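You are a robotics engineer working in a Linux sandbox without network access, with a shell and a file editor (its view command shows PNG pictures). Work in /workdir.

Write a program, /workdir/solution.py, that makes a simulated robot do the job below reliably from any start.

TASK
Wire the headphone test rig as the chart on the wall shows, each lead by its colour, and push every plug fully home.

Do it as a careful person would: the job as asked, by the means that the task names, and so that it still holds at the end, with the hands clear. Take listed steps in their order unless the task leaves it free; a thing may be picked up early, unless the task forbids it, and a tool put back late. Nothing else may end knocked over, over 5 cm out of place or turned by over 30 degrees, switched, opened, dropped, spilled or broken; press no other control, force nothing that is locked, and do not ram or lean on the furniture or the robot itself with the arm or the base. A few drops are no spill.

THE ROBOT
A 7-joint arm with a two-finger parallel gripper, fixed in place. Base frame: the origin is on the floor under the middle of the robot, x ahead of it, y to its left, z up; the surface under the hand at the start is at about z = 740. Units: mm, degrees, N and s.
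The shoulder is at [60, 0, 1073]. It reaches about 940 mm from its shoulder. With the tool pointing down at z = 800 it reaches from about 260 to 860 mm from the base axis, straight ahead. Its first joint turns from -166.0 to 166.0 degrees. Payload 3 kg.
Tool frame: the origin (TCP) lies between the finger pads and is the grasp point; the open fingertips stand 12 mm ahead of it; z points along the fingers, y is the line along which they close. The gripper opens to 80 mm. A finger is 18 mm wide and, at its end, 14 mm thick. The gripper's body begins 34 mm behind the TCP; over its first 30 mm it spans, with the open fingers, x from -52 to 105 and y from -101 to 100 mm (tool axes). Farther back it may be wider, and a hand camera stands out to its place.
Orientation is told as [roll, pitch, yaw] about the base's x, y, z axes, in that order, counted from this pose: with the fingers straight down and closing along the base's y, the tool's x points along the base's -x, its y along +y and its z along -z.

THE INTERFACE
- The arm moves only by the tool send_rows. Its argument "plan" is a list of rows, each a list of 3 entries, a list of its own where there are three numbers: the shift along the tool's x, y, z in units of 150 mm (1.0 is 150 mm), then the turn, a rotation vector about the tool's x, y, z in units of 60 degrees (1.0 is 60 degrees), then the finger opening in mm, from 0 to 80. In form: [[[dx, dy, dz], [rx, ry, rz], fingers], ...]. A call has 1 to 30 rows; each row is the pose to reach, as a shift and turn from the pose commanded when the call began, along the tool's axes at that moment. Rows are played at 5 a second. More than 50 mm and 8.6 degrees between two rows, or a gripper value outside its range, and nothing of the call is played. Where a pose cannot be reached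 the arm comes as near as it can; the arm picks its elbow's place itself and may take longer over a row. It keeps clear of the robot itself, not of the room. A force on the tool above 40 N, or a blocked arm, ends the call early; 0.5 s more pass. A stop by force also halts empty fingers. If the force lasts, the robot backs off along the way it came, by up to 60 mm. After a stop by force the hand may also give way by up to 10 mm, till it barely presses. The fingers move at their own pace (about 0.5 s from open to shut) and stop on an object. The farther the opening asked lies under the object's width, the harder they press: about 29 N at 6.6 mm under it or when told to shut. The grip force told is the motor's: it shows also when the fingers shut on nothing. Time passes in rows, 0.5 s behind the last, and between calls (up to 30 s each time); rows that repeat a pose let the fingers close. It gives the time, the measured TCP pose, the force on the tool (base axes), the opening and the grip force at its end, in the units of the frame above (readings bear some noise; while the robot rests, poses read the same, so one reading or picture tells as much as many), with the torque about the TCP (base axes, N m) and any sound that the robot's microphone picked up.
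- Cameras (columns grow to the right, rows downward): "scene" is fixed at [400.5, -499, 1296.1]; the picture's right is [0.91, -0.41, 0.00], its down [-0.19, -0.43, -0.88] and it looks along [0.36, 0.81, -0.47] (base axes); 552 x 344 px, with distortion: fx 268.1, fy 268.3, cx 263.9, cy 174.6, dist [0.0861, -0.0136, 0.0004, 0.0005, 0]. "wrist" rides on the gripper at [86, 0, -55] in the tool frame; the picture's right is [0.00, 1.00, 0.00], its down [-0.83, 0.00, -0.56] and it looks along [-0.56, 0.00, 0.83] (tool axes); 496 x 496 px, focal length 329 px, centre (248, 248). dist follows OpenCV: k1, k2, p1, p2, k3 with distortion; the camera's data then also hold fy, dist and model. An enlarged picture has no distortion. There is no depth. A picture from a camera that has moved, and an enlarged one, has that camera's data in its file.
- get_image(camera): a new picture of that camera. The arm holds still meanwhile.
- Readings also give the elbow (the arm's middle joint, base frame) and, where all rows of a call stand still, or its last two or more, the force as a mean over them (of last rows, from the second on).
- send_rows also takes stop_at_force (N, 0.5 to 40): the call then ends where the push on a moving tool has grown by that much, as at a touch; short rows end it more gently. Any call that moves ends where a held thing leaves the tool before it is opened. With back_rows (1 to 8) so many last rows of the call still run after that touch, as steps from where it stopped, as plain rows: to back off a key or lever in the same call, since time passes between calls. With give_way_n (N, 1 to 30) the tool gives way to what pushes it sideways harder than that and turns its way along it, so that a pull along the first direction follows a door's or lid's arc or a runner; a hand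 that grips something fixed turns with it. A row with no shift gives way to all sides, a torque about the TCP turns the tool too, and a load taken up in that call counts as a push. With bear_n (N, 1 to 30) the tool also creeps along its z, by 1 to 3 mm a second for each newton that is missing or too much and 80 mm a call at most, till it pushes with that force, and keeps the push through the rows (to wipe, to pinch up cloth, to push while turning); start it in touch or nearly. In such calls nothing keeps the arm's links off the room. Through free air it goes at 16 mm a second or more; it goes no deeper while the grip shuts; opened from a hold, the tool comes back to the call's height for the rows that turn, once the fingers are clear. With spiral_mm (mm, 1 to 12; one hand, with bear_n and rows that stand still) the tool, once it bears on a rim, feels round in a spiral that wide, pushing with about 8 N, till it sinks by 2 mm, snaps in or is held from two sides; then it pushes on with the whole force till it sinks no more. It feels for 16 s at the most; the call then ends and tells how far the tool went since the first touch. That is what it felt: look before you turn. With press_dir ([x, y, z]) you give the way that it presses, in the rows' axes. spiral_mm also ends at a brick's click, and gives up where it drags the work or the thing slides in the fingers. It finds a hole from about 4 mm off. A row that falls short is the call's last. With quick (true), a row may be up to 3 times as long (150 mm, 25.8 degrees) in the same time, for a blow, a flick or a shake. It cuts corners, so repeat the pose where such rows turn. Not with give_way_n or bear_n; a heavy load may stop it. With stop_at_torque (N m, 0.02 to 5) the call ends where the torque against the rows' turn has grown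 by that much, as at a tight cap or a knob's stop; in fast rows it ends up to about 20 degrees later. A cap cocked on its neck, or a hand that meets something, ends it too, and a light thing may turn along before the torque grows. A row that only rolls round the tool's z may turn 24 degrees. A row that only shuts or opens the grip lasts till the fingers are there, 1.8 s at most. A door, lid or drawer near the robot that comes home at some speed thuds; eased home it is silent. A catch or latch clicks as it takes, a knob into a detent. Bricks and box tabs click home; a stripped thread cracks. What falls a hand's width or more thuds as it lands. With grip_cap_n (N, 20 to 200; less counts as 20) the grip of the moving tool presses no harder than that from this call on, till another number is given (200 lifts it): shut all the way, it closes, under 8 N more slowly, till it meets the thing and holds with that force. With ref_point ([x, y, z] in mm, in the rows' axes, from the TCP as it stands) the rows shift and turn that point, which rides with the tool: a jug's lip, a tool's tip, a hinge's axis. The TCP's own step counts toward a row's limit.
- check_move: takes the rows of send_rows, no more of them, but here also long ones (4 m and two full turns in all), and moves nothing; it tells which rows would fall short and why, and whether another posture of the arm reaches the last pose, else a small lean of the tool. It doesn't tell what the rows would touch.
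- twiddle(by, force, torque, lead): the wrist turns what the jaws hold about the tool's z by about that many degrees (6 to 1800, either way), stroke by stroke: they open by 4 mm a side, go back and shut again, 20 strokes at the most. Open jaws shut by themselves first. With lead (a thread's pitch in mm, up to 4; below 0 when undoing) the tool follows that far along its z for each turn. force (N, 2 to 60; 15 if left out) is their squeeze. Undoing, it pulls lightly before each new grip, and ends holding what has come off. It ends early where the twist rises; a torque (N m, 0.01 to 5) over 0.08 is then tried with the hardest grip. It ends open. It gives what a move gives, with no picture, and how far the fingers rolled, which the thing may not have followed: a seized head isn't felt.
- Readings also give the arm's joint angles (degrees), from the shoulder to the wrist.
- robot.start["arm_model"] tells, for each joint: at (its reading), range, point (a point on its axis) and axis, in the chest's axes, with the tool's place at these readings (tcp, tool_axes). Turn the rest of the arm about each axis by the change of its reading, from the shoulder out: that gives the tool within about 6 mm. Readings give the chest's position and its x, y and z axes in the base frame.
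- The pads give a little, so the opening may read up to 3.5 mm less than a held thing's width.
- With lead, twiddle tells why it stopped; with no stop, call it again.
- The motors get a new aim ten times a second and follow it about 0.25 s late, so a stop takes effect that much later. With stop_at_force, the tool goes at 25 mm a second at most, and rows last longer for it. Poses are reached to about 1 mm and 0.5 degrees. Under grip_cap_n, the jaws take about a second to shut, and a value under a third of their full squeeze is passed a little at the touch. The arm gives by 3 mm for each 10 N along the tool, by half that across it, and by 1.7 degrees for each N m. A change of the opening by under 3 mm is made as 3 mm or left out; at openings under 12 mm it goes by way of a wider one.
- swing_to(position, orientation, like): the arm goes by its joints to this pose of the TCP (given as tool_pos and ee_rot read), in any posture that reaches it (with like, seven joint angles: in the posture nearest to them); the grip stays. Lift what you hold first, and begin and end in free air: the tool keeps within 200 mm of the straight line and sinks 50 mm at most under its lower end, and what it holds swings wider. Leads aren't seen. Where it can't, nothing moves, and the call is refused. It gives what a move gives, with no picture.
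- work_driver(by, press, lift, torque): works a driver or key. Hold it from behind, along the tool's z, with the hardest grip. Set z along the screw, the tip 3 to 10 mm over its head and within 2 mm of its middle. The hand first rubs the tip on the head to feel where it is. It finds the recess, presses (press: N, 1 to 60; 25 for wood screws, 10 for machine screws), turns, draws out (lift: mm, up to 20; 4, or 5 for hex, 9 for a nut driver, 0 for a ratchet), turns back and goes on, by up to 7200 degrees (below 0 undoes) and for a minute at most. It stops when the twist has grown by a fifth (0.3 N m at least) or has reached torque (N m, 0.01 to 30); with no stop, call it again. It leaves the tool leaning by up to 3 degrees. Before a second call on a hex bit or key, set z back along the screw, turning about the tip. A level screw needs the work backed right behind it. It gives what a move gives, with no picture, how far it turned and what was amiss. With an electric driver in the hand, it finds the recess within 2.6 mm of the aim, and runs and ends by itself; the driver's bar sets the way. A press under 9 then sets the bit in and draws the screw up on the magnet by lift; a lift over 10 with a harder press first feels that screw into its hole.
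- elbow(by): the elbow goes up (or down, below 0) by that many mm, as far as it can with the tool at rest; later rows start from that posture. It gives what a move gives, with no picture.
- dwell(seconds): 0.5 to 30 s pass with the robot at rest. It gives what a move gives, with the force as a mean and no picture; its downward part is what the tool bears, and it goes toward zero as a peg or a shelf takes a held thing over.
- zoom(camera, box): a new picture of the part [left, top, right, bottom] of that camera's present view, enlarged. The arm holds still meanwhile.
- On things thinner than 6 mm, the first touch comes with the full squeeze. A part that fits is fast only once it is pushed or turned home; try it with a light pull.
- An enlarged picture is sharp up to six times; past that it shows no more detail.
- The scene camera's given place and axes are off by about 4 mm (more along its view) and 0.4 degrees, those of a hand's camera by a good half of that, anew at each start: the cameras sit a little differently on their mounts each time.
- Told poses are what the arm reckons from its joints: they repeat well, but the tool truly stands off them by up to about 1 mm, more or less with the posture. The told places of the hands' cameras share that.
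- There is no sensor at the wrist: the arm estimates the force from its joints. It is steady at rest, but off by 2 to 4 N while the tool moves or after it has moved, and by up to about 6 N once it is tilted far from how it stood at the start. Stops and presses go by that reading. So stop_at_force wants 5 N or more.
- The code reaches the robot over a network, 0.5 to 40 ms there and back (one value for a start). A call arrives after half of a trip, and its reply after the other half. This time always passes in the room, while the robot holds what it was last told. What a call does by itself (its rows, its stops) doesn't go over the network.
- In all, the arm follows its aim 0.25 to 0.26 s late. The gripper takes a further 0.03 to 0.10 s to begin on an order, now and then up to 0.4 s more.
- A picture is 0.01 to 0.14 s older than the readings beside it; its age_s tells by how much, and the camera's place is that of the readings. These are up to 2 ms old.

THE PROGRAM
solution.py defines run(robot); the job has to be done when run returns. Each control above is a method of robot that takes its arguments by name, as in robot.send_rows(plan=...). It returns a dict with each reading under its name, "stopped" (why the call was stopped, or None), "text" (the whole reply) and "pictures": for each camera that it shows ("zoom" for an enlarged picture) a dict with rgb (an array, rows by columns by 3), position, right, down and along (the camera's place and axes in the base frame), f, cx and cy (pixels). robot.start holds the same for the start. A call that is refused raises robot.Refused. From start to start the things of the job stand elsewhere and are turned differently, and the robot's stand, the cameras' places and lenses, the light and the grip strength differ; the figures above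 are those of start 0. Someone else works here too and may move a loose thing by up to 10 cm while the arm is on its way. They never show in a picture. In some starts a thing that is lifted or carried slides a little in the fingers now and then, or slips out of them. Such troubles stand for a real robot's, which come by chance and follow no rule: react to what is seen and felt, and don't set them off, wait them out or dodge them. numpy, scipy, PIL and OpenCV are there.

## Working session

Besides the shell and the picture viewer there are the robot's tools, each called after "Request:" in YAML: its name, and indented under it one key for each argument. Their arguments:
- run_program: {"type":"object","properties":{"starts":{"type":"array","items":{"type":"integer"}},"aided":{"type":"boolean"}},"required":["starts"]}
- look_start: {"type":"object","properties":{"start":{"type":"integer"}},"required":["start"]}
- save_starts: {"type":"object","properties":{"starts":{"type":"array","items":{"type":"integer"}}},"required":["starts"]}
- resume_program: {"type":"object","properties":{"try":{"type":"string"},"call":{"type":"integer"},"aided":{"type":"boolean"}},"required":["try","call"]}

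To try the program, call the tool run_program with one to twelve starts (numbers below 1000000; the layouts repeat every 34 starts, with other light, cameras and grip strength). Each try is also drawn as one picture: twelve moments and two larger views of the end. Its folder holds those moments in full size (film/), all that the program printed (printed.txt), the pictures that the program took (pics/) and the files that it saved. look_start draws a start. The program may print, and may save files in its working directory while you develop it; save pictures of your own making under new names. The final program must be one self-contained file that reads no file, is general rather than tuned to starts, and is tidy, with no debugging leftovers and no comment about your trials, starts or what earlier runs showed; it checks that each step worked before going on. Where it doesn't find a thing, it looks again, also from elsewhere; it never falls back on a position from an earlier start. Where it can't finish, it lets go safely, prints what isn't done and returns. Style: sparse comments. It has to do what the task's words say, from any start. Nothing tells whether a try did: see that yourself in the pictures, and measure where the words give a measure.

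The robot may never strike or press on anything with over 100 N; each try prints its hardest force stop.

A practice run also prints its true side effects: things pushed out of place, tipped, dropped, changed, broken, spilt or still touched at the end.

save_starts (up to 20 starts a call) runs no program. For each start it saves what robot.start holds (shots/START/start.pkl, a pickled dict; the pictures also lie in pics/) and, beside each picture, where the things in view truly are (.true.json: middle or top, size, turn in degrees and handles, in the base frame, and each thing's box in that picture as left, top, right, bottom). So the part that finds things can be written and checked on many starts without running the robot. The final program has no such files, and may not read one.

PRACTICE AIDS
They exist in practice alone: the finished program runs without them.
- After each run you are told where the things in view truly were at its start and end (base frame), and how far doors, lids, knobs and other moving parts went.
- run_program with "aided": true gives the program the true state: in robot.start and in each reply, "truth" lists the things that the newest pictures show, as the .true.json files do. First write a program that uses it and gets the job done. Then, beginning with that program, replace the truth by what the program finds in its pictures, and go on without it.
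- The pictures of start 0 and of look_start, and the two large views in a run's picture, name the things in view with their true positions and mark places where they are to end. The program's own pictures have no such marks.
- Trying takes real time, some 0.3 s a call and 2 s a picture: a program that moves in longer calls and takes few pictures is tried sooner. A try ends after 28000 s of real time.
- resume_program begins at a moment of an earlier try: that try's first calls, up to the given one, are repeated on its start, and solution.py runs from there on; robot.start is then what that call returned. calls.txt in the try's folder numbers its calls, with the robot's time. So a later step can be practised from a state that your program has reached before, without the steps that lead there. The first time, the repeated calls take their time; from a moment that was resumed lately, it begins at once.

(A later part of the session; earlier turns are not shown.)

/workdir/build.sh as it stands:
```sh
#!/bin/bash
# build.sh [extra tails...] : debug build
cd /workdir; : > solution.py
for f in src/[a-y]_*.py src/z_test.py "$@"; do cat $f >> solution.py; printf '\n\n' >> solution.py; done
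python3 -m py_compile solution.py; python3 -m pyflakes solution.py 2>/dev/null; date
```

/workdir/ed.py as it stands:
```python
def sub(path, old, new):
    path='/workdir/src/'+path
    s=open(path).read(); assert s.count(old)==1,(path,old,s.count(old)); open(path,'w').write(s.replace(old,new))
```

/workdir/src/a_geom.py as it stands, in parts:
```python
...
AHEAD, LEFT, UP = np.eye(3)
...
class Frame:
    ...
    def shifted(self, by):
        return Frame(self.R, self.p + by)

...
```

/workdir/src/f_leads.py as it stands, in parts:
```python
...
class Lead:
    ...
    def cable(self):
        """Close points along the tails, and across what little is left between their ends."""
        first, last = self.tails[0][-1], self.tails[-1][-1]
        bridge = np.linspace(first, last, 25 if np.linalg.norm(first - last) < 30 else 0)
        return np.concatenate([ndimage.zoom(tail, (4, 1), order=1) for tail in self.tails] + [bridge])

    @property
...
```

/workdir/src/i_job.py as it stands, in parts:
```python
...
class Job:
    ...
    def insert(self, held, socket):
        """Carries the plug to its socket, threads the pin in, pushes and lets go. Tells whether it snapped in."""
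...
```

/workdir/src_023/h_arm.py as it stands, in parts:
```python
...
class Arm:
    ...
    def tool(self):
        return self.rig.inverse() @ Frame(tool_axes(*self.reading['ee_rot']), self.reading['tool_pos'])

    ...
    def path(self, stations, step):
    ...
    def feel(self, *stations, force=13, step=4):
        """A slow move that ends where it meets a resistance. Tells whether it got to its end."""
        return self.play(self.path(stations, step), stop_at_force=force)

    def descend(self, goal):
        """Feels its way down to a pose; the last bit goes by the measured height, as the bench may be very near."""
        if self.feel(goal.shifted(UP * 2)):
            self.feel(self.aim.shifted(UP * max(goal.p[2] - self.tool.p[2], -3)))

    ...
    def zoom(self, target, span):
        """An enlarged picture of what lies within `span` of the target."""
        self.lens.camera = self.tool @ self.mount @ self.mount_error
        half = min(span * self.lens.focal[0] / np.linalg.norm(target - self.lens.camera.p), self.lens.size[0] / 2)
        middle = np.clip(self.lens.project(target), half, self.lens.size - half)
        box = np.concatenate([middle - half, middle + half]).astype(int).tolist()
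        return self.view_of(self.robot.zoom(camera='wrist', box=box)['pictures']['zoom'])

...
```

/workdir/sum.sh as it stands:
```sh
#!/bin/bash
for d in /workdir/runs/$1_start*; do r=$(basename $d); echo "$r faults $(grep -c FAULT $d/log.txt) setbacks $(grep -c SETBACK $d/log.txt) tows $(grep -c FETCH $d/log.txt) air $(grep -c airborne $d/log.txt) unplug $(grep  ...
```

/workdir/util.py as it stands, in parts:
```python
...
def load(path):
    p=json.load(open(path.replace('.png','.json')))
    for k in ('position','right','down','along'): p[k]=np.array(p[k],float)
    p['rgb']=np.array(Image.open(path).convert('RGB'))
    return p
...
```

View /workdir/view/m.png

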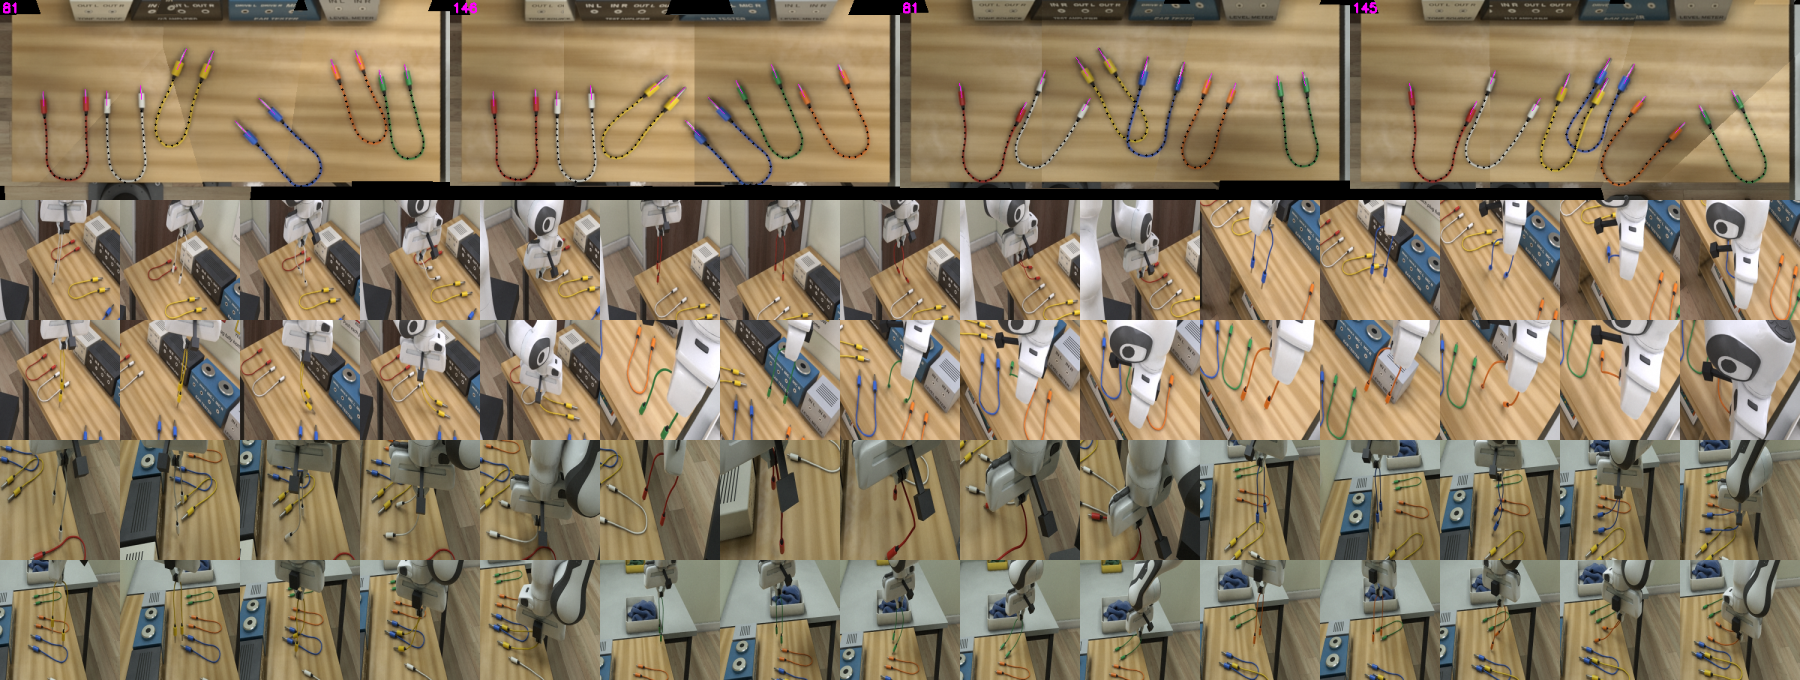

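```bash
cd /workdir && cat > p.py <<'EOF'
import sys; sys.path.insert(0,'/workdir')
from ed import sub
sub('h_arm.py', "self.feel(self.aim.shifted(UP * max(goal.p[2] - self.tool.p[2], -3)))", "self.feel(self.aim.shifted(UP * max(goal.p[2] - self.tool.p[2], -3)), step=0.7)")
sub('f_leads.py', '''        """Close points along the tails, and across what little is left between their ends."""
        first, last = self.tails[0][-1], self.tails[-1][-1]
        bridge = np.linspace(first, last, 25 if np.linalg.norm(first - last) < 30 else 0)
        return np.concatenate([ndimage.zoom(tail, (4, 1), order=1) for tail in self.tails] + [bridge])
''', '''        return np.concatenate([ndimage.zoom(tail, (4, 1), order=1) for tail in self.tails])
''')
EOF
python3 p.py; cat src/zz_resume.py; sed -n 44,52p runs/023_start122/calls.txt | cut -c1-150; ./build.sh src/zz_resume.py
```

```text
STATE = {'start': {'arm_model': {'at': [59.84, -24.04, 1.13, 149.88, 0.65, 54.23, 60.45], 'range': [[-164.0, 164.0], [-99.0, 99.0], [-164.0, 164.0], [6.0, 174.0], [-164.0, 164.0], [-33.0, 179.0], [-209.0, 119.0]], 'point': [[60.0, 0.0, 0.0], [60.0, 0.0, 0.0], [-4.7, -111.3, 288.6], [31.8, -45.4, 322.2], [207.9, 268.1, 164.2], [207.9, 268.1, 164.2], [251.0, 344.7, 57.1]], 'axis': [[0.0, 0.0, 1.0], [-0.8647, 0.5023, 0.0], [-0.2047, -0.3523, 0.9132], [-0.8736, 0.4867, -0.008], [0.3986, 0.7059, -0.5855], [-0.8703, 0.4925, 0.0011], [-0.0016, -0.0005, -1.0]], 'slides': [False, False, False, False, False, False, False], 'tcp': [250.9, 344.6, -42.9], 'tool_axes': [[-1.0, -0.0008, 0.0016], [-0.0008, 1.0, -0.0005], [-0.0016, -0.0005, -1.0]]}, 'chest position': [0.1, 0.1, 1073.0]}, 'rig': [[[0.7080522595301145, -0.7061600369422636, 0.0], [0.7061600369422636, 0.7080522595301146, 0.0], [0.0, 0.0, 1.0]], [591.6734708356038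, 362.9301392293418, 0.0]], 'err': [[[0.9999935369579569, -0.0022181992262760015, -0.00282942299904575], [0.0022238909506677386, 0.9999955069683277, 0.002010062734458851], [0.0028249515667562587, -0.002016342071542078, 0.9999939769885096]], [-2.692881540708638, -1.5590506061705716, -1.4810863387662148]], 'mount': [[[0.0017324125507513968, -0.8266866073048121, -0.5626599790722755], [0.9999984431864437, 0.001620778923153765, 0.0006976391411063904], [0.0003352185002981455, -0.5626603117143966, 0.8266881281656436]], [84.67665732785952, 1.3666670581351656, -54.68670702220459]], 'wood': [173.3798828125, 142.72216796875, 94.22265625], 'seated': {11: 'orange', 9: 'orange', 0: 'white', 2: 'white', 4: 'blue', 6: 'blue', 7: 'yellow', 5: 'yellow', 10: 'green'}, 'took': {('white', 0): ([-51.5, 254.5, 746.9], -21.0), ('orange', 11): ([-63.8, -232.0, 745.2], 26.0), ('orange', 9): ([-29.1, -169.4, 746.0], 17.0), ('blue', 4): ([-106.7, -33.0, 747.5], -12.0), ('white', 2): ([-128.2, 149.1, 747.1], -61.0), ('blue', 6): ([-77.7, -57.7, 747.7], -47.0), ('yellow', 7): ([-225.4, 108.9, 747.8], -40.0), ('yellow', 5): ([-159.6, 130.2, 747.1], 86.0), ('red', 3): ([-120.9, 307.3, 746.9], -6.0), ('green', 10): ([-237.6, -302.7, 746.1], -30.0)}}
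_run = run


def restore(self):
    arm = self.arm
    F = lambda k: Frame(np.array(STATE[k][0]), STATE[k][1])
    arm.set_rig(F('rig'))
    arm.mount, arm.mount_error, self.wood = F('mount'), F('err'), np.array(STATE['wood'], np.float32)
    self.wiring = dict(white=[0, 2], red=[1, 3], blue=[4, 6], yellow=[5, 7], green=[8, 10], orange=[9, 11])
    self.kinds = {colour: Plug(colour, sockets[0] in WIDE_SOCKETS) for colour, sockets in self.wiring.items()}
    self.last_seen = {colour: 1.3 * SOCKET_Y[sockets].mean() for colour, sockets in self.wiring.items()}
    for s, c in STATE['seated'].items():
        self.seated[s], self.gaps[s] = self.kinds[c].seated(s), 1.5
    for (c, s), (centre, yaw) in STATE['took'].items():
        self.grasps[s] = Grasp(self.kinds[c].at(centre, heading(yaw)), 1, 4, 0, -8, 0, 5)


Job.locate_rig, Job.study_chart = restore, lambda self: None


def run(robot):
    robot.start.update(robot.get_image(camera='wrist'))
    robot.start.update(STATE['start'])
    _run(robot)
44 113.7 s send_rows
45 115.6 s send_rows
46 116.8 s send_rows
47 123.7 s send_rows
48 126.1 s send_rows
49 126.1 s get_image
50 129.6 s send_rows
51 129.6 s get_image
52 133.1 s send_rows
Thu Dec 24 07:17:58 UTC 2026
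```

```bash
cd /workdir && ./build.sh
```

```text
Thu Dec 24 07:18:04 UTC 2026
```

Request:
run_program:
  starts: [122,106,108,111,156,140,142,145,110,153]
  aided: true

```text
start 122: the program ran to its end; ended at 745 s after 399 calls; force stops 0; side effects: none; picture: runs/026_start122/film.png
truly, at the start (base frame, mm): white lead middle [360.0, 302.0, 745.0]; white plug middle [412.0, 396.0, 746.0], turned -44.0 degrees; white plug middle [437.0, 354.0, 746.0], turned -36.0 degrees; red lead middle [294.0, 434.0, 743.0]; blue lead middle [522.0, 106.0, 743.0]; blue plug middle [562.0, 207.0, 747.0], turned -36.0 degrees; blue plug middle [605.0, 176.0, 747.0], turned -36.0 degrees; yellow lead middle [428.0, 270.0, 744.0]; yellow plug middle [515.0, 336.0, 747.0], turned -63.0 degrees; yellow plug middle [536.0, 288.0, 747.0], turned -67.0 degrees; green lead middle [729.0, -79.0, 743.0]; green plug middle [760.0, 18.0, 746.0], turned -33.0 degrees; green plug middle [803.0, -10.0, 746.0], turned -33.0 degrees; orange lead middle [694.0, -1.0, 743.0]; orange plug middle [710.0, 99.0, 746.0], turned -24.0 degrees; orange plug middle [757.0, 78.0, 746.0], turned -24.0 degrees
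truly, at the end (base frame, mm): white lead middle [398.0, 406.0, 773.0]; white plug middle [505.0, 433.0, 785.0], turned 135.0 degrees; red lead middle [429.0, 376.0, 767.0]; red plug middle [455.0, 482.0, 785.0], turned -45.0 degrees; red plug middle [535.0, 403.0, 785.0], turned -45.0 degrees; blue lead middle [537.0, 268.0, 768.0]; blue plug middle [570.0, 379.0, 785.0], turned -45.0 degrees; blue plug middle [649.0, 300.0, 785.0], turned -45.0 degrees; yellow lead middle [567.0, 239.0, 766.0]; yellow plug middle [600.0, 349.0, 785.0], turned -45.0 degrees; yellow plug middle [679.0, 270.0, 785.0], turned -45.0 degrees; green lead middle [676.0, 129.0, 769.0]; green plug middle [703.0, 235.0, 785.0], turned -45.0 degrees; green plug middle [782.0, 156.0, 785.0], turned -45.0 degrees; orange lead middle [706.0, 100.0, 765.0]; orange plug middle [733.0, 205.0, 785.0], turned -45.0 degrees
seated 12

start 106: the program ran to its end; ended at 734 s after 419 calls; force stops 0; side effects: none; picture: runs/026_start106/film.png
truly, at the start (base frame, mm): white lead middle [422.0, 334.0, 743.0]; white plug middle [499.0, 399.0, 746.0], turned -65.0 degrees; white plug middle [522.0, 352.0, 746.0], turned -65.0 degrees; red lead middle [321.0, 317.0, 743.0]; red plug middle [356.0, 412.0, 746.0], turned -34.0 degrees; red plug middle [398.0, 383.0, 746.0], turned -37.0 degrees; blue lead middle [610.0, 184.0, 744.0]; blue plug middle [698.0, 249.0, 747.0], turned -67.0 degrees; blue plug middle [716.0, 201.0, 747.0], turned -65.0 degrees; yellow lead middle [564.0, 200.0, 744.0]; yellow plug middle [565.0, 309.0, 747.0], turned -15.0 degrees; yellow plug middle [616.0, 297.0, 747.0], turned -15.0 degrees; green lead middle [783.0, -83.0, 743.0];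 green plug middle [819.0, 12.0, 746.0], turned -36.0 degrees; green plug middle [861.0, -18.0, 746.0], turned -36.0 degrees; orange lead middle [641.0, 53.0, 743.0]
truly, at the end (base frame, mm): white lead middle [470.0, 406.0, 766.0]; white plug middle [496.0, 512.0, 785.0], turned -45.0 degrees; white plug middle [576.0, 433.0, 785.0], turned -45.0 degrees; red lead middle [499.0, 376.0, 768.0]; red plug middle [526.0, 482.0, 785.0], turned -45.0 degrees; red plug middle [605.0, 403.0, 785.0], turned -45.0 degrees; blue lead middle [609.0, 267.0, 768.0]; blue plug middle [641.0, 379.0, 785.0], turned -45.0 degrees; blue plug middle [720.0, 300.0, 785.0], turned -45.0 degrees; yellow lead middle [637.0, 238.0, 767.0]; yellow plug middle [670.0, 349.0, 785.0], turned -45.0 degrees; yellow plug middle [750.0, 270.0, 785.0], turned -45.0 degrees; green lead middle [747.0, 129.0, 767.0]; green plug middle [774.0, 235.0, 785.0], turned -45.0 degrees; green plug middle [853.0, 155.0, 785.0], turned -44.0 degrees; orange lead middle [778.0, 99.0, 766.0]
seated 12

start 108: the program ran to its end; ended at 826 s after 455 calls; force stops 0; side effects: none; picture: runs/026_start108/film.png
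truly, at the start (base frame, mm): white lead middle [323.0, 310.0, 743.0]; white plug middle [356.0, 406.0, 746.0], turned -34.0 degrees; white plug middle [399.0, 377.0, 746.0], turned -34.0 degrees; red lead middle [213.0, 483.0, 743.0]; red plug middle [288.0, 550.0, 746.0], turned -63.0 degrees; red plug middle [312.0, 503.0, 746.0], turned -63.0 degrees; blue lead middle [453.0, 142.0, 744.0]; blue plug middle [523.0, 228.0, 747.0], turned -53.0 degrees; blue plug middle [550.0, 186.0, 747.0], turned -50.0 degrees; yellow lead middle [449.0, 239.0, 743.0]; yellow plug middle [483.0, 343.0, 747.0], turned -32.0 degrees; yellow plug middle [527.0, 315.0, 747.0], turned -32.0 degrees; green lead middle [636.0, -44.0, 743.0]; green plug middle [673.0, 51.0, 746.0], turned -36.0 degrees; green plug middle [715.0, 20.0, 746.0], turned -36.0 degrees; orange lead middle [482.0, 90.0, 744.0]
truly, at the end (base frame, mm): white lead middle [363.0, 442.0, 766.0]; white plug middle [390.0, 547.0, 785.0], turned -45.0 degrees; white plug middle [469.0, 468.0, 785.0], turned -45.0 degrees; red lead middle [393.0, 412.0, 768.0]; red plug middle [420.0, 518.0, 785.0], turned -45.0 degrees; red plug middle [499.0, 438.0, 785.0], turned -45.0 degrees; blue lead middle [502.0, 303.0, 766.0]; blue plug middle [535.0, 414.0, 785.0], turned -45.0 degrees; blue plug middle [614.0, 335.0, 785.0], turned -45.0 degrees; yellow lead middle [533.0, 273.0, 765.0]; yellow plug middle [564.0, 385.0, 785.0], turned -45.0 degrees; yellow plug middle [643.0, 305.0, 785.0], turned -45.0 degrees; green lead middle [640.0, 165.0, 766.0]; green plug middle [668.0, 270.0, 785.0], turned -45.0 degrees; green plug middle [747.0, 191.0, 785.0], turned -45.0 degrees; orange lead middle [671.0, 133.0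, 772.0]
seated 12

start 111: the program ran to its end; ended at 867 s after 462 calls; force stops 0; side effects: none; picture: runs/026_start111/film.png
truly, at the start (base frame, mm): white lead middle [327.0, 216.0, 743.0]; white plug middle [326.0, 317.0, 746.0], turned -14.0 degrees; white plug middle [377.0, 304.0, 746.0], turned -15.0 degrees; red lead middle [327.0, 323.0, 743.0]; red plug middle [374.0, 412.0, 746.0], turned -42.0 degrees; red plug middle [412.0, 377.0, 746.0], turned -42.0 degrees; blue lead middle [460.0, 101.0, 743.0]; blue plug middle [515.0, 195.0, 747.0], turned -45.0 degrees; blue plug middle [552.0, 158.0, 747.0], turned -45.0 degrees; yellow lead middle [412.0, 208.0, 743.0]; yellow plug middle [473.0, 298.0, 747.0], turned -48.0 degrees; yellow plug middle [508.0, 260.0, 747.0], turned -48.0 degrees; green lead middle [596.0, -12.0, 744.0]; green plug middle [690.0, 32.0, 746.0], turned -75.0 degrees; green plug middle [694.0, -20.0, 746.0], turned -81.0 degrees; orange lead middle [579.0, 30.0, 744.0]
truly, at the end (base frame, mm): white lead middle [363.0, 372.0, 766.0]; white plug middle [469.0, 397.0, 785.0], turned -45.0 degrees; red lead middle [394.0, 341.0, 768.0]; red plug middle [420.0, 447.0, 785.0], turned -45.0 degrees; red plug middle [499.0, 368.0, 785.0], turned -45.0 degrees; blue lead middle [503.0, 233.0, 765.0]; blue plug middle [535.0, 344.0, 785.0], turned -45.0 degrees; blue plug middle [614.0, 264.0, 785.0], turned -45.0 degrees; yellow lead middle [533.0, 202.0, 767.0]; yellow plug middle [564.0, 314.0, 785.0], turned -45.0 degrees; yellow plug middle [643.0, 235.0, 785.0], turned -45.0 degrees; green lead middle [643.0, 92.0, 767.0]; green plug middle [668.0, 199.0, 785.0], turned -45.0 degrees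; green plug middle [747.0, 120.0, 785.0], turned -45.0 degrees; orange lead middle [671.0, 64.0, 766.0]; orange plug middle [697.0, 170.0, 785.0], turned -45.0 degrees
seated 12

start 156: the program ran to its end; ended at 738 s after 401 calls; force stops 0; side effects: none; picture: runs/026_start156/film.png
truly, at the start (base frame, mm): white lead middle [360.0, 302.0, 745.0]; white plug middle [412.0, 396.0, 746.0], turned -44.0 degrees; white plug middle [437.0, 354.0, 746.0], turned -36.0 degrees; red lead middle [294.0, 434.0, 743.0]; red plug middle [353.0, 516.0, 746.0], turned -50.0 degrees; red plug middle [386.0, 476.0, 746.0], turned -50.0 degrees; blue lead middle [522.0, 106.0, 743.0]; blue plug middle [562.0, 207.0, 747.0], turned -36.0 degrees; blue plug middle [605.0, 176.0, 747.0], turned -36.0 degrees; yellow lead middle [428.0, 270.0, 744.0]; yellow plug middle [515.0, 336.0, 747.0], turned -63.0 degrees; yellow plug middle [536.0, 288.0, 747.0], turned -67.0 degrees; green lead middle [729.0, -79.0, 743.0]; green plug middle [760.0, 18.0, 746.0], turned -33.0 degrees; green plug middle [803.0, -10.0, 746.0], turned -33.0 degrees; orange lead middle [694.0, -1.0, 743.0]
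truly, at the end (base frame, mm): white lead middle [398.0, 406.0, 772.0]; white plug middle [505.0, 433.0, 785.0], turned 135.0 degrees; white plug middle [426.0, 512.0, 785.0], turned 135.0 degrees; red lead middle [429.0, 377.0, 767.0]; red plug middle [455.0, 482.0, 785.0], turned -45.0 degrees; red plug middle [535.0, 403.0, 785.0], turned -45.0 degrees; blue lead middle [536.0, 268.0, 768.0]; blue plug middle [570.0, 379.0, 785.0], turned -45.0 degrees; blue plug middle [649.0, 300.0, 785.0], turned -45.0 degrees; yellow lead middle [567.0, 239.0, 765.0]; yellow plug middle [600.0, 349.0, 785.0], turned -45.0 degrees; yellow plug middle [679.0, 270.0, 785.0], turned -45.0 degrees; green lead middle [676.0, 128.0, 769.0]; green plug middle [703.0, 235.0, 785.0], turned -45.0 degrees; green plug middle [782.0, 155.0, 785.0], turned -45.0 degrees; orange lead middle [706.0, 99.0, 766.0]
seated 12

start 140: the program ran to its end; ended at 728 s after 412 calls; force stops 0; side effects: none; picture: runs/026_start140/film.png
truly, at the start (base frame, mm): white lead middle [422.0, 334.0, 743.0]; white plug middle [499.0, 399.0, 746.0], turned -65.0 degrees; white plug middle [522.0, 352.0, 746.0], turned -65.0 degrees; red lead middle [321.0, 317.0, 743.0]; red plug middle [356.0, 412.0, 746.0], turned -34.0 degrees; red plug middle [398.0, 383.0, 746.0], turned -37.0 degrees; blue lead middle [610.0, 184.0, 744.0]; blue plug middle [698.0, 249.0, 747.0], turned -67.0 degrees; blue plug middle [716.0, 201.0, 747.0], turned -65.0 degrees; yellow lead middle [564.0, 200.0, 744.0]; yellow plug middle [565.0, 309.0, 747.0], turned -15.0 degrees; yellow plug middle [616.0, 297.0, 747.0], turned -15.0 degrees; green lead middle [783.0, -83.0, 743.0]; green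 plug middle [819.0, 12.0, 746.0], turned -36.0 degrees; green plug middle [861.0, -18.0, 746.0], turned -36.0 degrees; orange lead middle [641.0, 53.0, 743.0]
truly, at the end (base frame, mm): white lead middle [469.0, 406.0, 767.0]; white plug middle [576.0, 433.0, 785.0], turned -45.0 degrees; red lead middle [499.0, 376.0, 770.0]; red plug middle [526.0, 482.0, 785.0], turned -45.0 degrees; red plug middle [605.0, 403.0, 785.0], turned -45.0 degrees; blue lead middle [608.0, 269.0, 767.0]; blue plug middle [641.0, 379.0, 785.0], turned -45.0 degrees; blue plug middle [720.0, 300.0, 785.0], turned -45.0 degrees; yellow lead middle [638.0, 238.0, 767.0]; yellow plug middle [670.0, 349.0, 785.0], turned -45.0 degrees; yellow plug middle [750.0, 270.0, 785.0], turned -45.0 degrees; green lead middle [747.0, 128.0, 769.0]; green plug middle [774.0, 235.0, 785.0], turned -45.0 degrees; green plug middle [853.0, 155.0, 785.0], turned -45.0 degrees; orange lead middle [777.0, 99.0, 767.0]; orange plug middle [803.0, 205.0, 785.0], turned -44.0 degrees
seated 12

start 142: the program ran to its end; ended at 792 s after 428 calls; force stops 0; side effects: none; picture: runs/026_start142/film.png
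truly, at the start (base frame, mm): white lead middle [323.0, 310.0, 743.0]; white plug middle [356.0, 406.0, 746.0], turned -34.0 degrees; white plug middle [399.0, 377.0, 746.0], turned -34.0 degrees; red lead middle [213.0, 483.0, 743.0]; red plug middle [288.0, 550.0, 746.0], turned -63.0 degrees; red plug middle [312.0, 503.0, 746.0], turned -63.0 degrees; blue lead middle [453.0, 142.0, 744.0]; blue plug middle [523.0, 228.0, 747.0], turned -53.0 degrees; blue plug middle [550.0, 186.0, 747.0], turned -50.0 degrees; yellow lead middle [449.0, 239.0, 743.0]; yellow plug middle [483.0, 343.0, 747.0], turned -32.0 degrees; yellow plug middle [527.0, 315.0, 747.0], turned -32.0 degrees; green lead middle [636.0, -44.0, 743.0]; green plug middle [673.0, 51.0, 746.0], turned -36.0 degrees; green plug middle [715.0, 20.0, 746.0], turned -36.0 degrees; orange lead middle [482.0, 90.0, 744.0]
truly, at the end (base frame, mm): white lead middle [363.0, 442.0, 767.0]; white plug middle [390.0, 547.0, 785.0], turned -45.0 degrees; white plug middle [469.0, 468.0, 785.0], turned -45.0 degrees; red lead middle [393.0, 411.0, 769.0]; red plug middle [420.0, 518.0, 785.0], turned -45.0 degrees; red plug middle [499.0, 438.0, 785.0], turned -45.0 degrees; blue lead middle [502.0, 302.0, 768.0]; blue plug middle [535.0, 414.0, 785.0], turned -45.0 degrees; blue plug middle [614.0, 335.0, 785.0], turned -45.0 degrees; yellow lead middle [533.0, 273.0, 764.0]; yellow plug middle [564.0, 385.0, 785.0], turned -45.0 degrees; yellow plug middle [643.0, 305.0, 785.0], turned -45.0 degrees; green lead middle [640.0, 164.0, 769.0]; green plug middle [668.0, 270.0, 785.0], turned -45.0 degrees; green plug middle [747.0, 191.0, 785.0], turned -45.0 degrees; orange lead middle [672.0, 133.0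, 771.0]
seated 12

start 145: the program ran to its end; ended at 694 s after 387 calls; force stops 0; side effects: none; picture: runs/026_start145/film.png
truly, at the start (base frame, mm): white lead middle [327.0, 216.0, 743.0]; white plug middle [326.0, 317.0, 746.0], turned -14.0 degrees; white plug middle [377.0, 304.0, 746.0], turned -15.0 degrees; red lead middle [327.0, 323.0, 743.0]; red plug middle [374.0, 412.0, 746.0], turned -42.0 degrees; red plug middle [412.0, 377.0, 746.0], turned -42.0 degrees; blue lead middle [460.0, 101.0, 743.0]; blue plug middle [515.0, 195.0, 747.0], turned -45.0 degrees; blue plug middle [552.0, 158.0, 747.0], turned -45.0 degrees; yellow lead middle [412.0, 208.0, 743.0]; yellow plug middle [473.0, 298.0, 747.0], turned -48.0 degrees; yellow plug middle [508.0, 260.0, 747.0], turned -48.0 degrees; green lead middle [596.0, -12.0, 744.0]; green plug middle [690.0, 32.0, 746.0], turned -75.0 degrees; green plug middle [694.0, -20.0, 746.0], turned -81.0 degrees; orange lead middle [579.0, 30.0, 744.0]
truly, at the end (base frame, mm): white lead middle [363.0, 372.0, 765.0]; white plug middle [470.0, 397.0, 785.0], turned -45.0 degrees; red lead middle [393.0, 342.0, 768.0]; red plug middle [420.0, 447.0, 785.0], turned -45.0 degrees; red plug middle [499.0, 368.0, 785.0], turned -45.0 degrees; blue lead middle [502.0, 233.0, 765.0]; blue plug middle [535.0, 344.0, 785.0], turned -45.0 degrees; blue plug middle [614.0, 264.0, 785.0], turned -45.0 degrees; yellow lead middle [533.0, 202.0, 767.0]; yellow plug middle [564.0, 314.0, 785.0], turned -45.0 degrees; yellow plug middle [643.0, 235.0, 785.0], turned -45.0 degrees; green lead middle [642.0, 93.0, 766.0]; green plug middle [668.0, 199.0, 785.0], turned -45.0 degrees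; green plug middle [747.0, 120.0, 785.0], turned -45.0 degrees; orange lead middle [672.0, 63.0, 766.0]; orange plug middle [697.0, 170.0, 785.0], turned -45.0 degrees
seated 12

start 110: the program ran to its end; ended at 723 s after 415 calls; force stops 0; side effects: none; picture: runs/026_start110/film.png
truly, at the start (base frame, mm): white lead middle [484.0, 324.0, 743.0]; white plug middle [530.0, 415.0, 746.0], turned -42.0 degrees; white plug middle [569.0, 380.0, 746.0], turned -42.0 degrees; red lead middle [214.0, 487.0, 743.0]; red plug middle [277.0, 567.0, 746.0], turned -53.0 degrees; red plug middle [308.0, 525.0, 746.0], turned -53.0 degrees; blue lead middle [540.0, 218.0, 745.0]; blue plug middle [586.0, 320.0, 747.0], turned -35.0 degrees; blue plug middle [623.0, 283.0, 747.0], turned -39.0 degrees; yellow lead middle [391.0, 285.0, 744.0]; yellow plug middle [443.0, 381.0, 747.0], turned -42.0 degrees; yellow plug middle [481.0, 346.0, 747.0], turned -42.0 degrees; green lead middle [695.0, 116.0, 743.0]; green plug middle [783.0, 167.0, 746.0], turned -75.0 degrees; green plug middle [797.0, 117.0, 746.0], turned -75.0 degrees; orange lead middle [604.0, 189.0, 743.0]
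truly, at the end (base frame, mm): white lead middle [399.0, 476.0, 769.0]; white plug middle [426.0, 583.0, 785.0], turned -45.0 degrees; white plug middle [505.0, 504.0, 785.0], turned -45.0 degrees; red lead middle [429.0, 447.0, 766.0]; red plug middle [455.0, 553.0, 785.0], turned -45.0 degrees; red plug middle [535.0, 474.0, 785.0], turned -45.0 degrees; blue lead middle [537.0, 339.0, 767.0]; blue plug middle [570.0, 450.0, 785.0], turned -45.0 degrees; blue plug middle [649.0, 370.0, 785.0], turned -45.0 degrees; yellow lead middle [568.0, 309.0, 765.0]; yellow plug middle [600.0, 420.0, 785.0], turned -45.0 degrees; yellow plug middle [679.0, 341.0, 785.0], turned -45.0 degrees; green lead middle [676.0, 200.0, 767.0]; green plug middle [703.0, 305.0, 785.0], turned -45.0 degrees; green plug middle [782.0, 226.0, 785.0], turned -45.0 degrees; orange lead middle [707.0, 169.0, 768.0]
seated 12

start 153: the program ran to its end; ended at 22 s after 7 calls; force stops 0; side effects: none; picture: runs/026_start153/film.png
truly, at the start (base frame, mm): white lead middle [314.0, 222.0, 743.0]; white plug middle [368.0, 308.0, 746.0], turned -47.0 degrees; white plug middle [403.0, 270.0, 746.0], turned -47.0 degrees; red lead middle [277.0, 397.0, 743.0]; red plug middle [358.0, 457.0, 746.0], turned -69.0 degrees; red plug middle [377.0, 408.0, 746.0], turned -69.0 degrees; blue lead middle [569.0, 88.0, 746.0]; blue plug middle [632.0, 174.0, 747.0], turned -46.0 degrees; blue plug middle [668.0, 137.0, 747.0], turned -46.0 degrees; yellow lead middle [443.0, 128.0, 743.0]; yellow plug middle [466.0, 234.0, 747.0], turned -26.0 degrees; yellow plug middle [512.0, 212.0, 747.0], turned -26.0 degrees; green lead middle [630.0, -145.0, 743.0]; green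 plug middle [687.0, -61.0, 746.0], turned -49.0 degrees; green plug middle [721.0, -100.0, 746.0], turned -49.0 degrees; orange lead middle [518.0, 29.0, 743.0]
truly, at the end (base frame, mm): white lead middle [314.0, 222.0, 743.0]; white plug middle [368.0, 308.0, 746.0], turned -47.0 degrees; white plug middle [403.0, 270.0, 746.0], turned -47.0 degrees; red lead middle [277.0, 397.0, 743.0]; red plug middle [358.0, 457.0, 746.0], turned -69.0 degrees; red plug middle [377.0, 408.0, 746.0], turned -69.0 degrees; blue lead middle [569.0, 88.0, 746.0]; blue plug middle [632.0, 174.0, 747.0], turned -46.0 degrees; blue plug middle [668.0, 137.0, 747.0], turned -46.0 degrees; yellow lead middle [443.0, 128.0, 743.0]; yellow plug middle [466.0, 234.0, 747.0], turned -26.0 degrees; yellow plug middle [512.0, 212.0, 747.0], turned -26.0 degrees; green lead middle [630.0, -145.0, 743.0]; green plug middle [687.0, -61.0, 746.0], turned -49.0 degrees; green plug middle [721.0, -100.0, 746.0], turned -49.0 degrees; orange lead middle [518.0, 29.0, 743.0]
Not done: the pose is out of reach.
seated 0
```

```bash
cd /workdir && ./sum.sh 026; cat runs/026_start153/log.txt; cat runs/026_start153/calls.txt; python3 - <<'EOF'
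from dbg import *
D=pickle.load(open('runs/026_start153/dbg.pkl','rb'))
print(D['start']['arm_model']['at'],D['start']['arm_model']['tcp'],D['start']['chest position']); print(*D['joints'],sep='\n')
for p in D['pics']: print(p['n'],p['rig'])
EOF
ls runs/026_start153/pics; ls shots | wc -l; ls shots | tr '\n' ' '
```

```text
026_start106 faults 0 setbacks 2 tows 5 air 1 unplug 0 snag 0 wiggle 0 left 1 thud 0 | 0.1 0.3 0.0 0.0 -0.1 0.1 -0.3 0.2 -0.5 -0.3 0.2 0.2 
026_start108 faults 0 setbacks 2 tows 7 air 2 unplug 0 snag 0 wiggle 0 left 1 thud 0 | 0.1 0.6 0.4 -0.1 -0.1 0.3 -0.1 -0.1 -0.5 0.0 0.0 0.0 
026_start110 faults 0 setbacks 1 tows 6 air 0 unplug 0 snag 0 wiggle 0 left 0 thud 0 | -0.4 0.0 0.0 -0.3 -0.2 0.1 0.0 -0.1 -0.6 0.0 -0.5 -0.2 
026_start111 faults 0 setbacks 3 tows 5 air 1 unplug 0 snag 0 wiggle 3 left 0 thud 0 | 0.5 0.3 0.2 -0.1 -0.2 0.4 0.4 -0.1 0.0 -0.4 -0.2 -0.2 
026_start122 faults 0 setbacks 0 tows 5 air 2 unplug 0 snag 0 wiggle 0 left 0 thud 0 | -0.3 0.0 0.0 0.0 -0.4 -0.3 -0.4 -0.2 -0.7 -0.4 -0.5 0.0 
026_start140 faults 0 setbacks 1 tows 5 air 1 unplug 0 snag 0 wiggle 0 left 0 thud 0 | -0.1 -0.7 -0.2 -0.4 -0.2 0.0 -0.1 -0.7 -0.7 -0.4 -0.1 -0.6 
026_start142 faults 0 setbacks 0 tows 6 air 2 unplug 0 snag 0 wiggle 0 left 0 thud 0 | 0.1 0.3 0.5 -0.6 -0.3 0.0 -0.2 -0.2 0.1 -0.1 -0.1 -0.2 
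026_start145 faults 0 setbacks 0 tows 5 air 1 unplug 0 snag 0 wiggle 1 left 0 thud 0 | 0.1 0.0 0.2 0.0 0.0 0.3 0.1 0.1 0.0 0.0 -0.1 0.0 
026_start153 faults 0 setbacks 0 tows 0 air 0 unplug 0 snag 0 wiggle 0 left 0 thud 0 | 
026_start156 faults 0 setbacks 0 tows 5 air 2 unplug 0 snag 0 wiggle 0 left 0 thud 0 | 0.4 0.1 0.1 0.4 -0.2 0.2 0.5 0.4 -0.1 0.1 0.1 -0.1 
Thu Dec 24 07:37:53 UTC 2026
   0.0 #0 rig 0.31657761335372925
   6.9 #2 rig 0.31045007705688477
  12.3 #4 rig 0.31045007705688477
1 6.9 s send_rows
2 6.9 s get_image
3 12.3 s send_rows
4 12.3 s get_image
5 20.3 s send_rows
6 21.2 s send_rows
7 21.9 s send_rows
[-3.71, -30.8, -0.83, 156.01, -0.59, 54.71, -4.25] [417.5, -28.5, -47.3] [0.1, -0.1, 1073.0]
[28.7, -24.9, 29.9, 132.4, 12.5, 75.0, -4.2]
[46.0, -22.6, 46.5, 126.1, 16.6, 75.6, -6.5]
[163.7, -14.3, -38.4, 122.5, -8.3, 73.9, 13.5]
[163.7, -14.4, -38.4, 122.5, -8.2, 73.9, 13.5]
[163.7, -14.4, -38.4, 122.5, -8.2, 73.9, 13.5]
2 (array([[1., 0., 0.],
       [0., 1., 0.],
       [0., 0., 1.]]), array([0., 0., 0.]))
4 (array([[1., 0., 0.],
       [0., 1., 0.],
       [0., 0., 1.]]), array([0., 0., 0.]))
000_scene.json
000_scene.png
000_wrist.json
000_wrist.png
003_wrist.json
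003_wrist.png
006_wrist.json
006_wrist.png
24
0 1 10 11 12 13 14 15 16 17 18 19 2 20 21 22 23 3 4 5 6 7 8 9 
```

View /workdir/runs/026_start153/film.png

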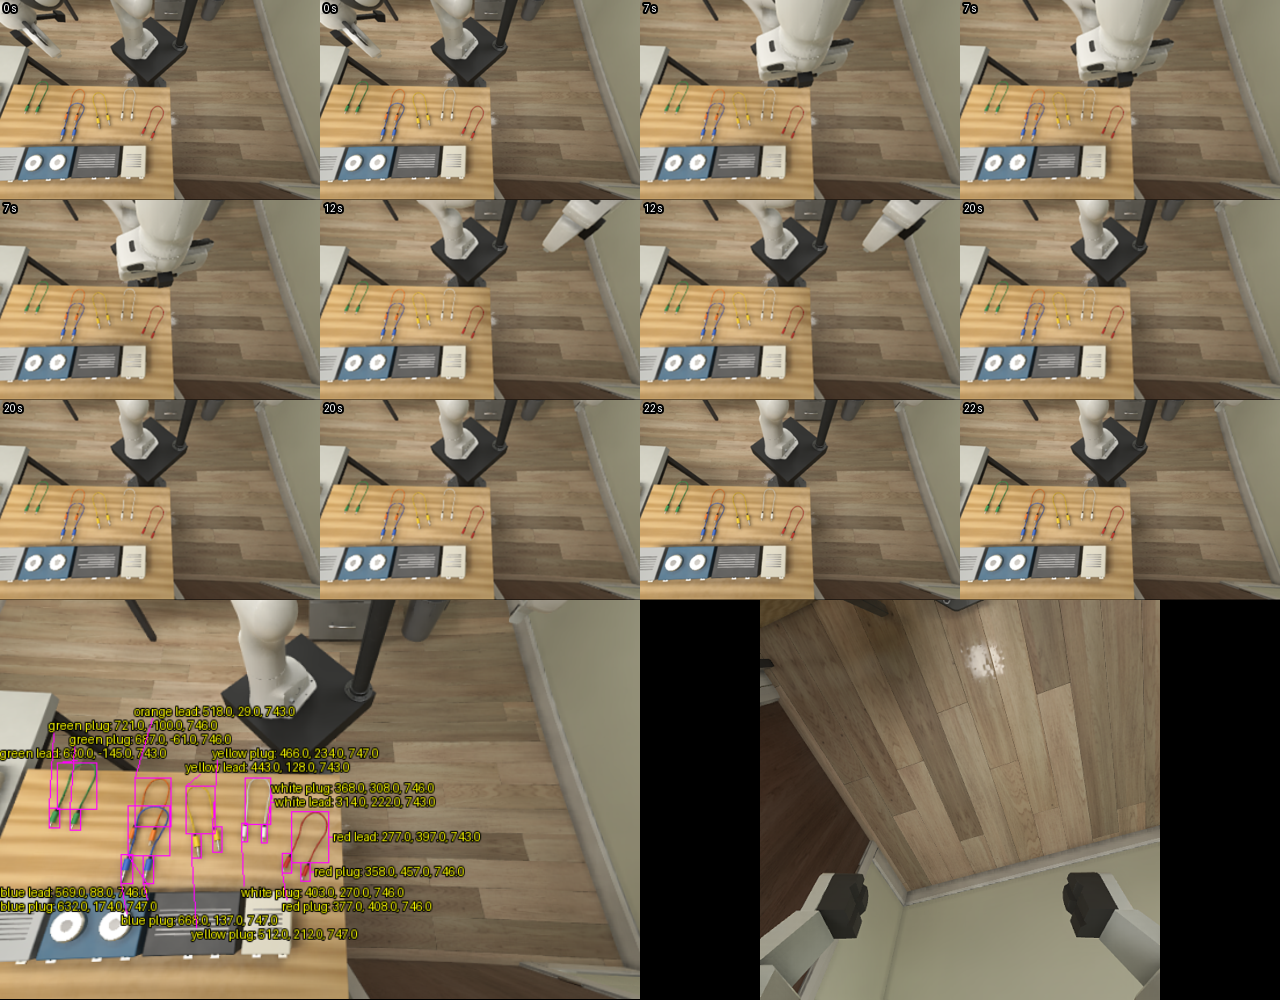

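Request:
save_starts:
  starts: [153,170,171,172,173,174,175,176,177,178,179,180,181,182,183,184,185,186,187,188]

```text
shots/153: start.pkl, pics/000_scene.true.json, pics/000_wrist.true.json
shots/170: start.pkl, pics/000_scene.true.json, pics/000_wrist.true.json
shots/171: start.pkl, pics/000_scene.true.json, pics/000_wrist.true.json
shots/172: start.pkl, pics/000_scene.true.json, pics/000_wrist.true.json
shots/173: start.pkl, pics/000_scene.true.json, pics/000_wrist.true.json
shots/174: start.pkl, pics/000_scene.true.json, pics/000_wrist.true.json
shots/175: start.pkl, pics/000_scene.true.json, pics/000_wrist.true.json
shots/176: start.pkl, pics/000_scene.true.json, pics/000_wrist.true.json
shots/177: start.pkl, pics/000_scene.true.json, pics/000_wrist.true.json
shots/178: start.pkl, pics/000_scene.true.json, pics/000_wrist.true.json
shots/179: start.pkl, pics/000_scene.true.json, pics/000_wrist.true.json
shots/180: start.pkl, pics/000_scene.true.json, pics/000_wrist.true.json
shots/181: start.pkl, pics/000_scene.true.json, pics/000_wrist.true.json
shots/182: start.pkl, pics/000_scene.true.json, pics/000_wrist.true.json
shots/183: start.pkl, pics/000_scene.true.json, pics/000_wrist.true.json
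shots/184: start.pkl, pics/000_scene.true.json, pics/000_wrist.true.json
shots/185: start.pkl, pics/000_scene.true.json, pics/000_wrist.true.json
shots/186: start.pkl, pics/000_scene.true.json, pics/000_wrist.true.json
shots/187: start.pkl, pics/000_scene.true.json, pics/000_wrist.true.json
shots/188: start.pkl, pics/000_scene.true.json, pics/000_wrist.true.json
```

Request:
save_starts:
  starts: [189,190,191,192,193,204,205,206,207,208,209,210,211,212,213,214,215,216,217,218]

```text
shots/189: start.pkl, pics/000_scene.true.json, pics/000_wrist.true.json
shots/190: start.pkl, pics/000_scene.true.json, pics/000_wrist.true.json
shots/191: start.pkl, pics/000_scene.true.json, pics/000_wrist.true.json
shots/192: start.pkl, pics/000_scene.true.json, pics/000_wrist.true.json
shots/193: start.pkl, pics/000_scene.true.json, pics/000_wrist.true.json
shots/204: start.pkl, pics/000_scene.true.json, pics/000_wrist.true.json
shots/205: start.pkl, pics/000_scene.true.json, pics/000_wrist.true.json
shots/206: start.pkl, pics/000_scene.true.json, pics/000_wrist.true.json
shots/207: start.pkl, pics/000_scene.true.json, pics/000_wrist.true.json
shots/208: start.pkl, pics/000_scene.true.json, pics/000_wrist.true.json
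shots/209: start.pkl, pics/000_scene.true.json, pics/000_wrist.true.json
shots/210: start.pkl, pics/000_scene.true.json, pics/000_wrist.true.json
shots/211: start.pkl, pics/000_scene.true.json, pics/000_wrist.true.json
shots/212: start.pkl, pics/000_scene.true.json, pics/000_wrist.true.json
shots/213: start.pkl, pics/000_scene.true.json, pics/000_wrist.true.json
shots/214: start.pkl, pics/000_scene.true.json, pics/000_wrist.true.json
shots/215: start.pkl, pics/000_scene.true.json, pics/000_wrist.true.json
shots/216: start.pkl, pics/000_scene.true.json, pics/000_wrist.true.json
shots/217: start.pkl, pics/000_scene.true.json, pics/000_wrist.true.json
shots/218: start.pkl, pics/000_scene.true.json, pics/000_wrist.true.json
```

Request:
save_starts:
  starts: [219,220,221,222,223,224,225,226,227,238,239,240,241,242,243,244,245,246,247,248]

```text
shots/219: start.pkl, pics/000_scene.true.json, pics/000_wrist.true.json
shots/220: start.pkl, pics/000_scene.true.json, pics/000_wrist.true.json
shots/221: start.pkl, pics/000_scene.true.json, pics/000_wrist.true.json
shots/222: start.pkl, pics/000_scene.true.json, pics/000_wrist.true.json
shots/223: start.pkl, pics/000_scene.true.json, pics/000_wrist.true.json
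shots/224: start.pkl, pics/000_scene.true.json, pics/000_wrist.true.json
shots/225: start.pkl, pics/000_scene.true.json, pics/000_wrist.true.json
shots/226: start.pkl, pics/000_scene.true.json, pics/000_wrist.true.json
shots/227: start.pkl, pics/000_scene.true.json, pics/000_wrist.true.json
shots/238: start.pkl, pics/000_scene.true.json, pics/000_wrist.true.json
shots/239: start.pkl, pics/000_scene.true.json, pics/000_wrist.true.json
shots/240: start.pkl, pics/000_scene.true.json, pics/000_wrist.true.json
shots/241: start.pkl, pics/000_scene.true.json, pics/000_wrist.true.json
shots/242: start.pkl, pics/000_scene.true.json, pics/000_wrist.true.json
shots/243: start.pkl, pics/000_scene.true.json, pics/000_wrist.true.json
shots/244: start.pkl, pics/000_scene.true.json, pics/000_wrist.true.json
shots/245: start.pkl, pics/000_scene.true.json, pics/000_wrist.true.json
shots/246: start.pkl, pics/000_scene.true.json, pics/000_wrist.true.json
shots/247: start.pkl, pics/000_scene.true.json, pics/000_wrist.true.json
shots/248: start.pkl, pics/000_scene.true.json, pics/000_wrist.true.json
```

Request:
save_starts:
  starts: [249,250,251,252,253,254,255,256,257,258,259,260,261,272,273,274,275,276,277,278]

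```text
shots/249: start.pkl, pics/000_scene.true.json, pics/000_wrist.true.json
shots/250: start.pkl, pics/000_scene.true.json, pics/000_wrist.true.json
shots/251: start.pkl, pics/000_scene.true.json, pics/000_wrist.true.json
shots/252: start.pkl, pics/000_scene.true.json, pics/000_wrist.true.json
shots/253: start.pkl, pics/000_scene.true.json, pics/000_wrist.true.json
shots/254: start.pkl, pics/000_scene.true.json, pics/000_wrist.true.json
shots/255: start.pkl, pics/000_scene.true.json, pics/000_wrist.true.json
shots/256: start.pkl, pics/000_scene.true.json, pics/000_wrist.true.json
shots/257: start.pkl, pics/000_scene.true.json, pics/000_wrist.true.json
shots/258: start.pkl, pics/000_scene.true.json, pics/000_wrist.true.json
shots/259: start.pkl, pics/000_scene.true.json, pics/000_wrist.true.json
shots/260: start.pkl, pics/000_scene.true.json, pics/000_wrist.true.json
shots/261: start.pkl, pics/000_scene.true.json, pics/000_wrist.true.json
shots/272: start.pkl, pics/000_scene.true.json, pics/000_wrist.true.json
shots/273: start.pkl, pics/000_scene.true.json, pics/000_wrist.true.json
shots/274: start.pkl, pics/000_scene.true.json, pics/000_wrist.true.json
shots/275: start.pkl, pics/000_scene.true.json, pics/000_wrist.true.json
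shots/276: start.pkl, pics/000_scene.true.json, pics/000_wrist.true.json
shots/277: start.pkl, pics/000_scene.true.json, pics/000_wrist.true.json
shots/278: start.pkl, pics/000_scene.true.json, pics/000_wrist.true.json
```

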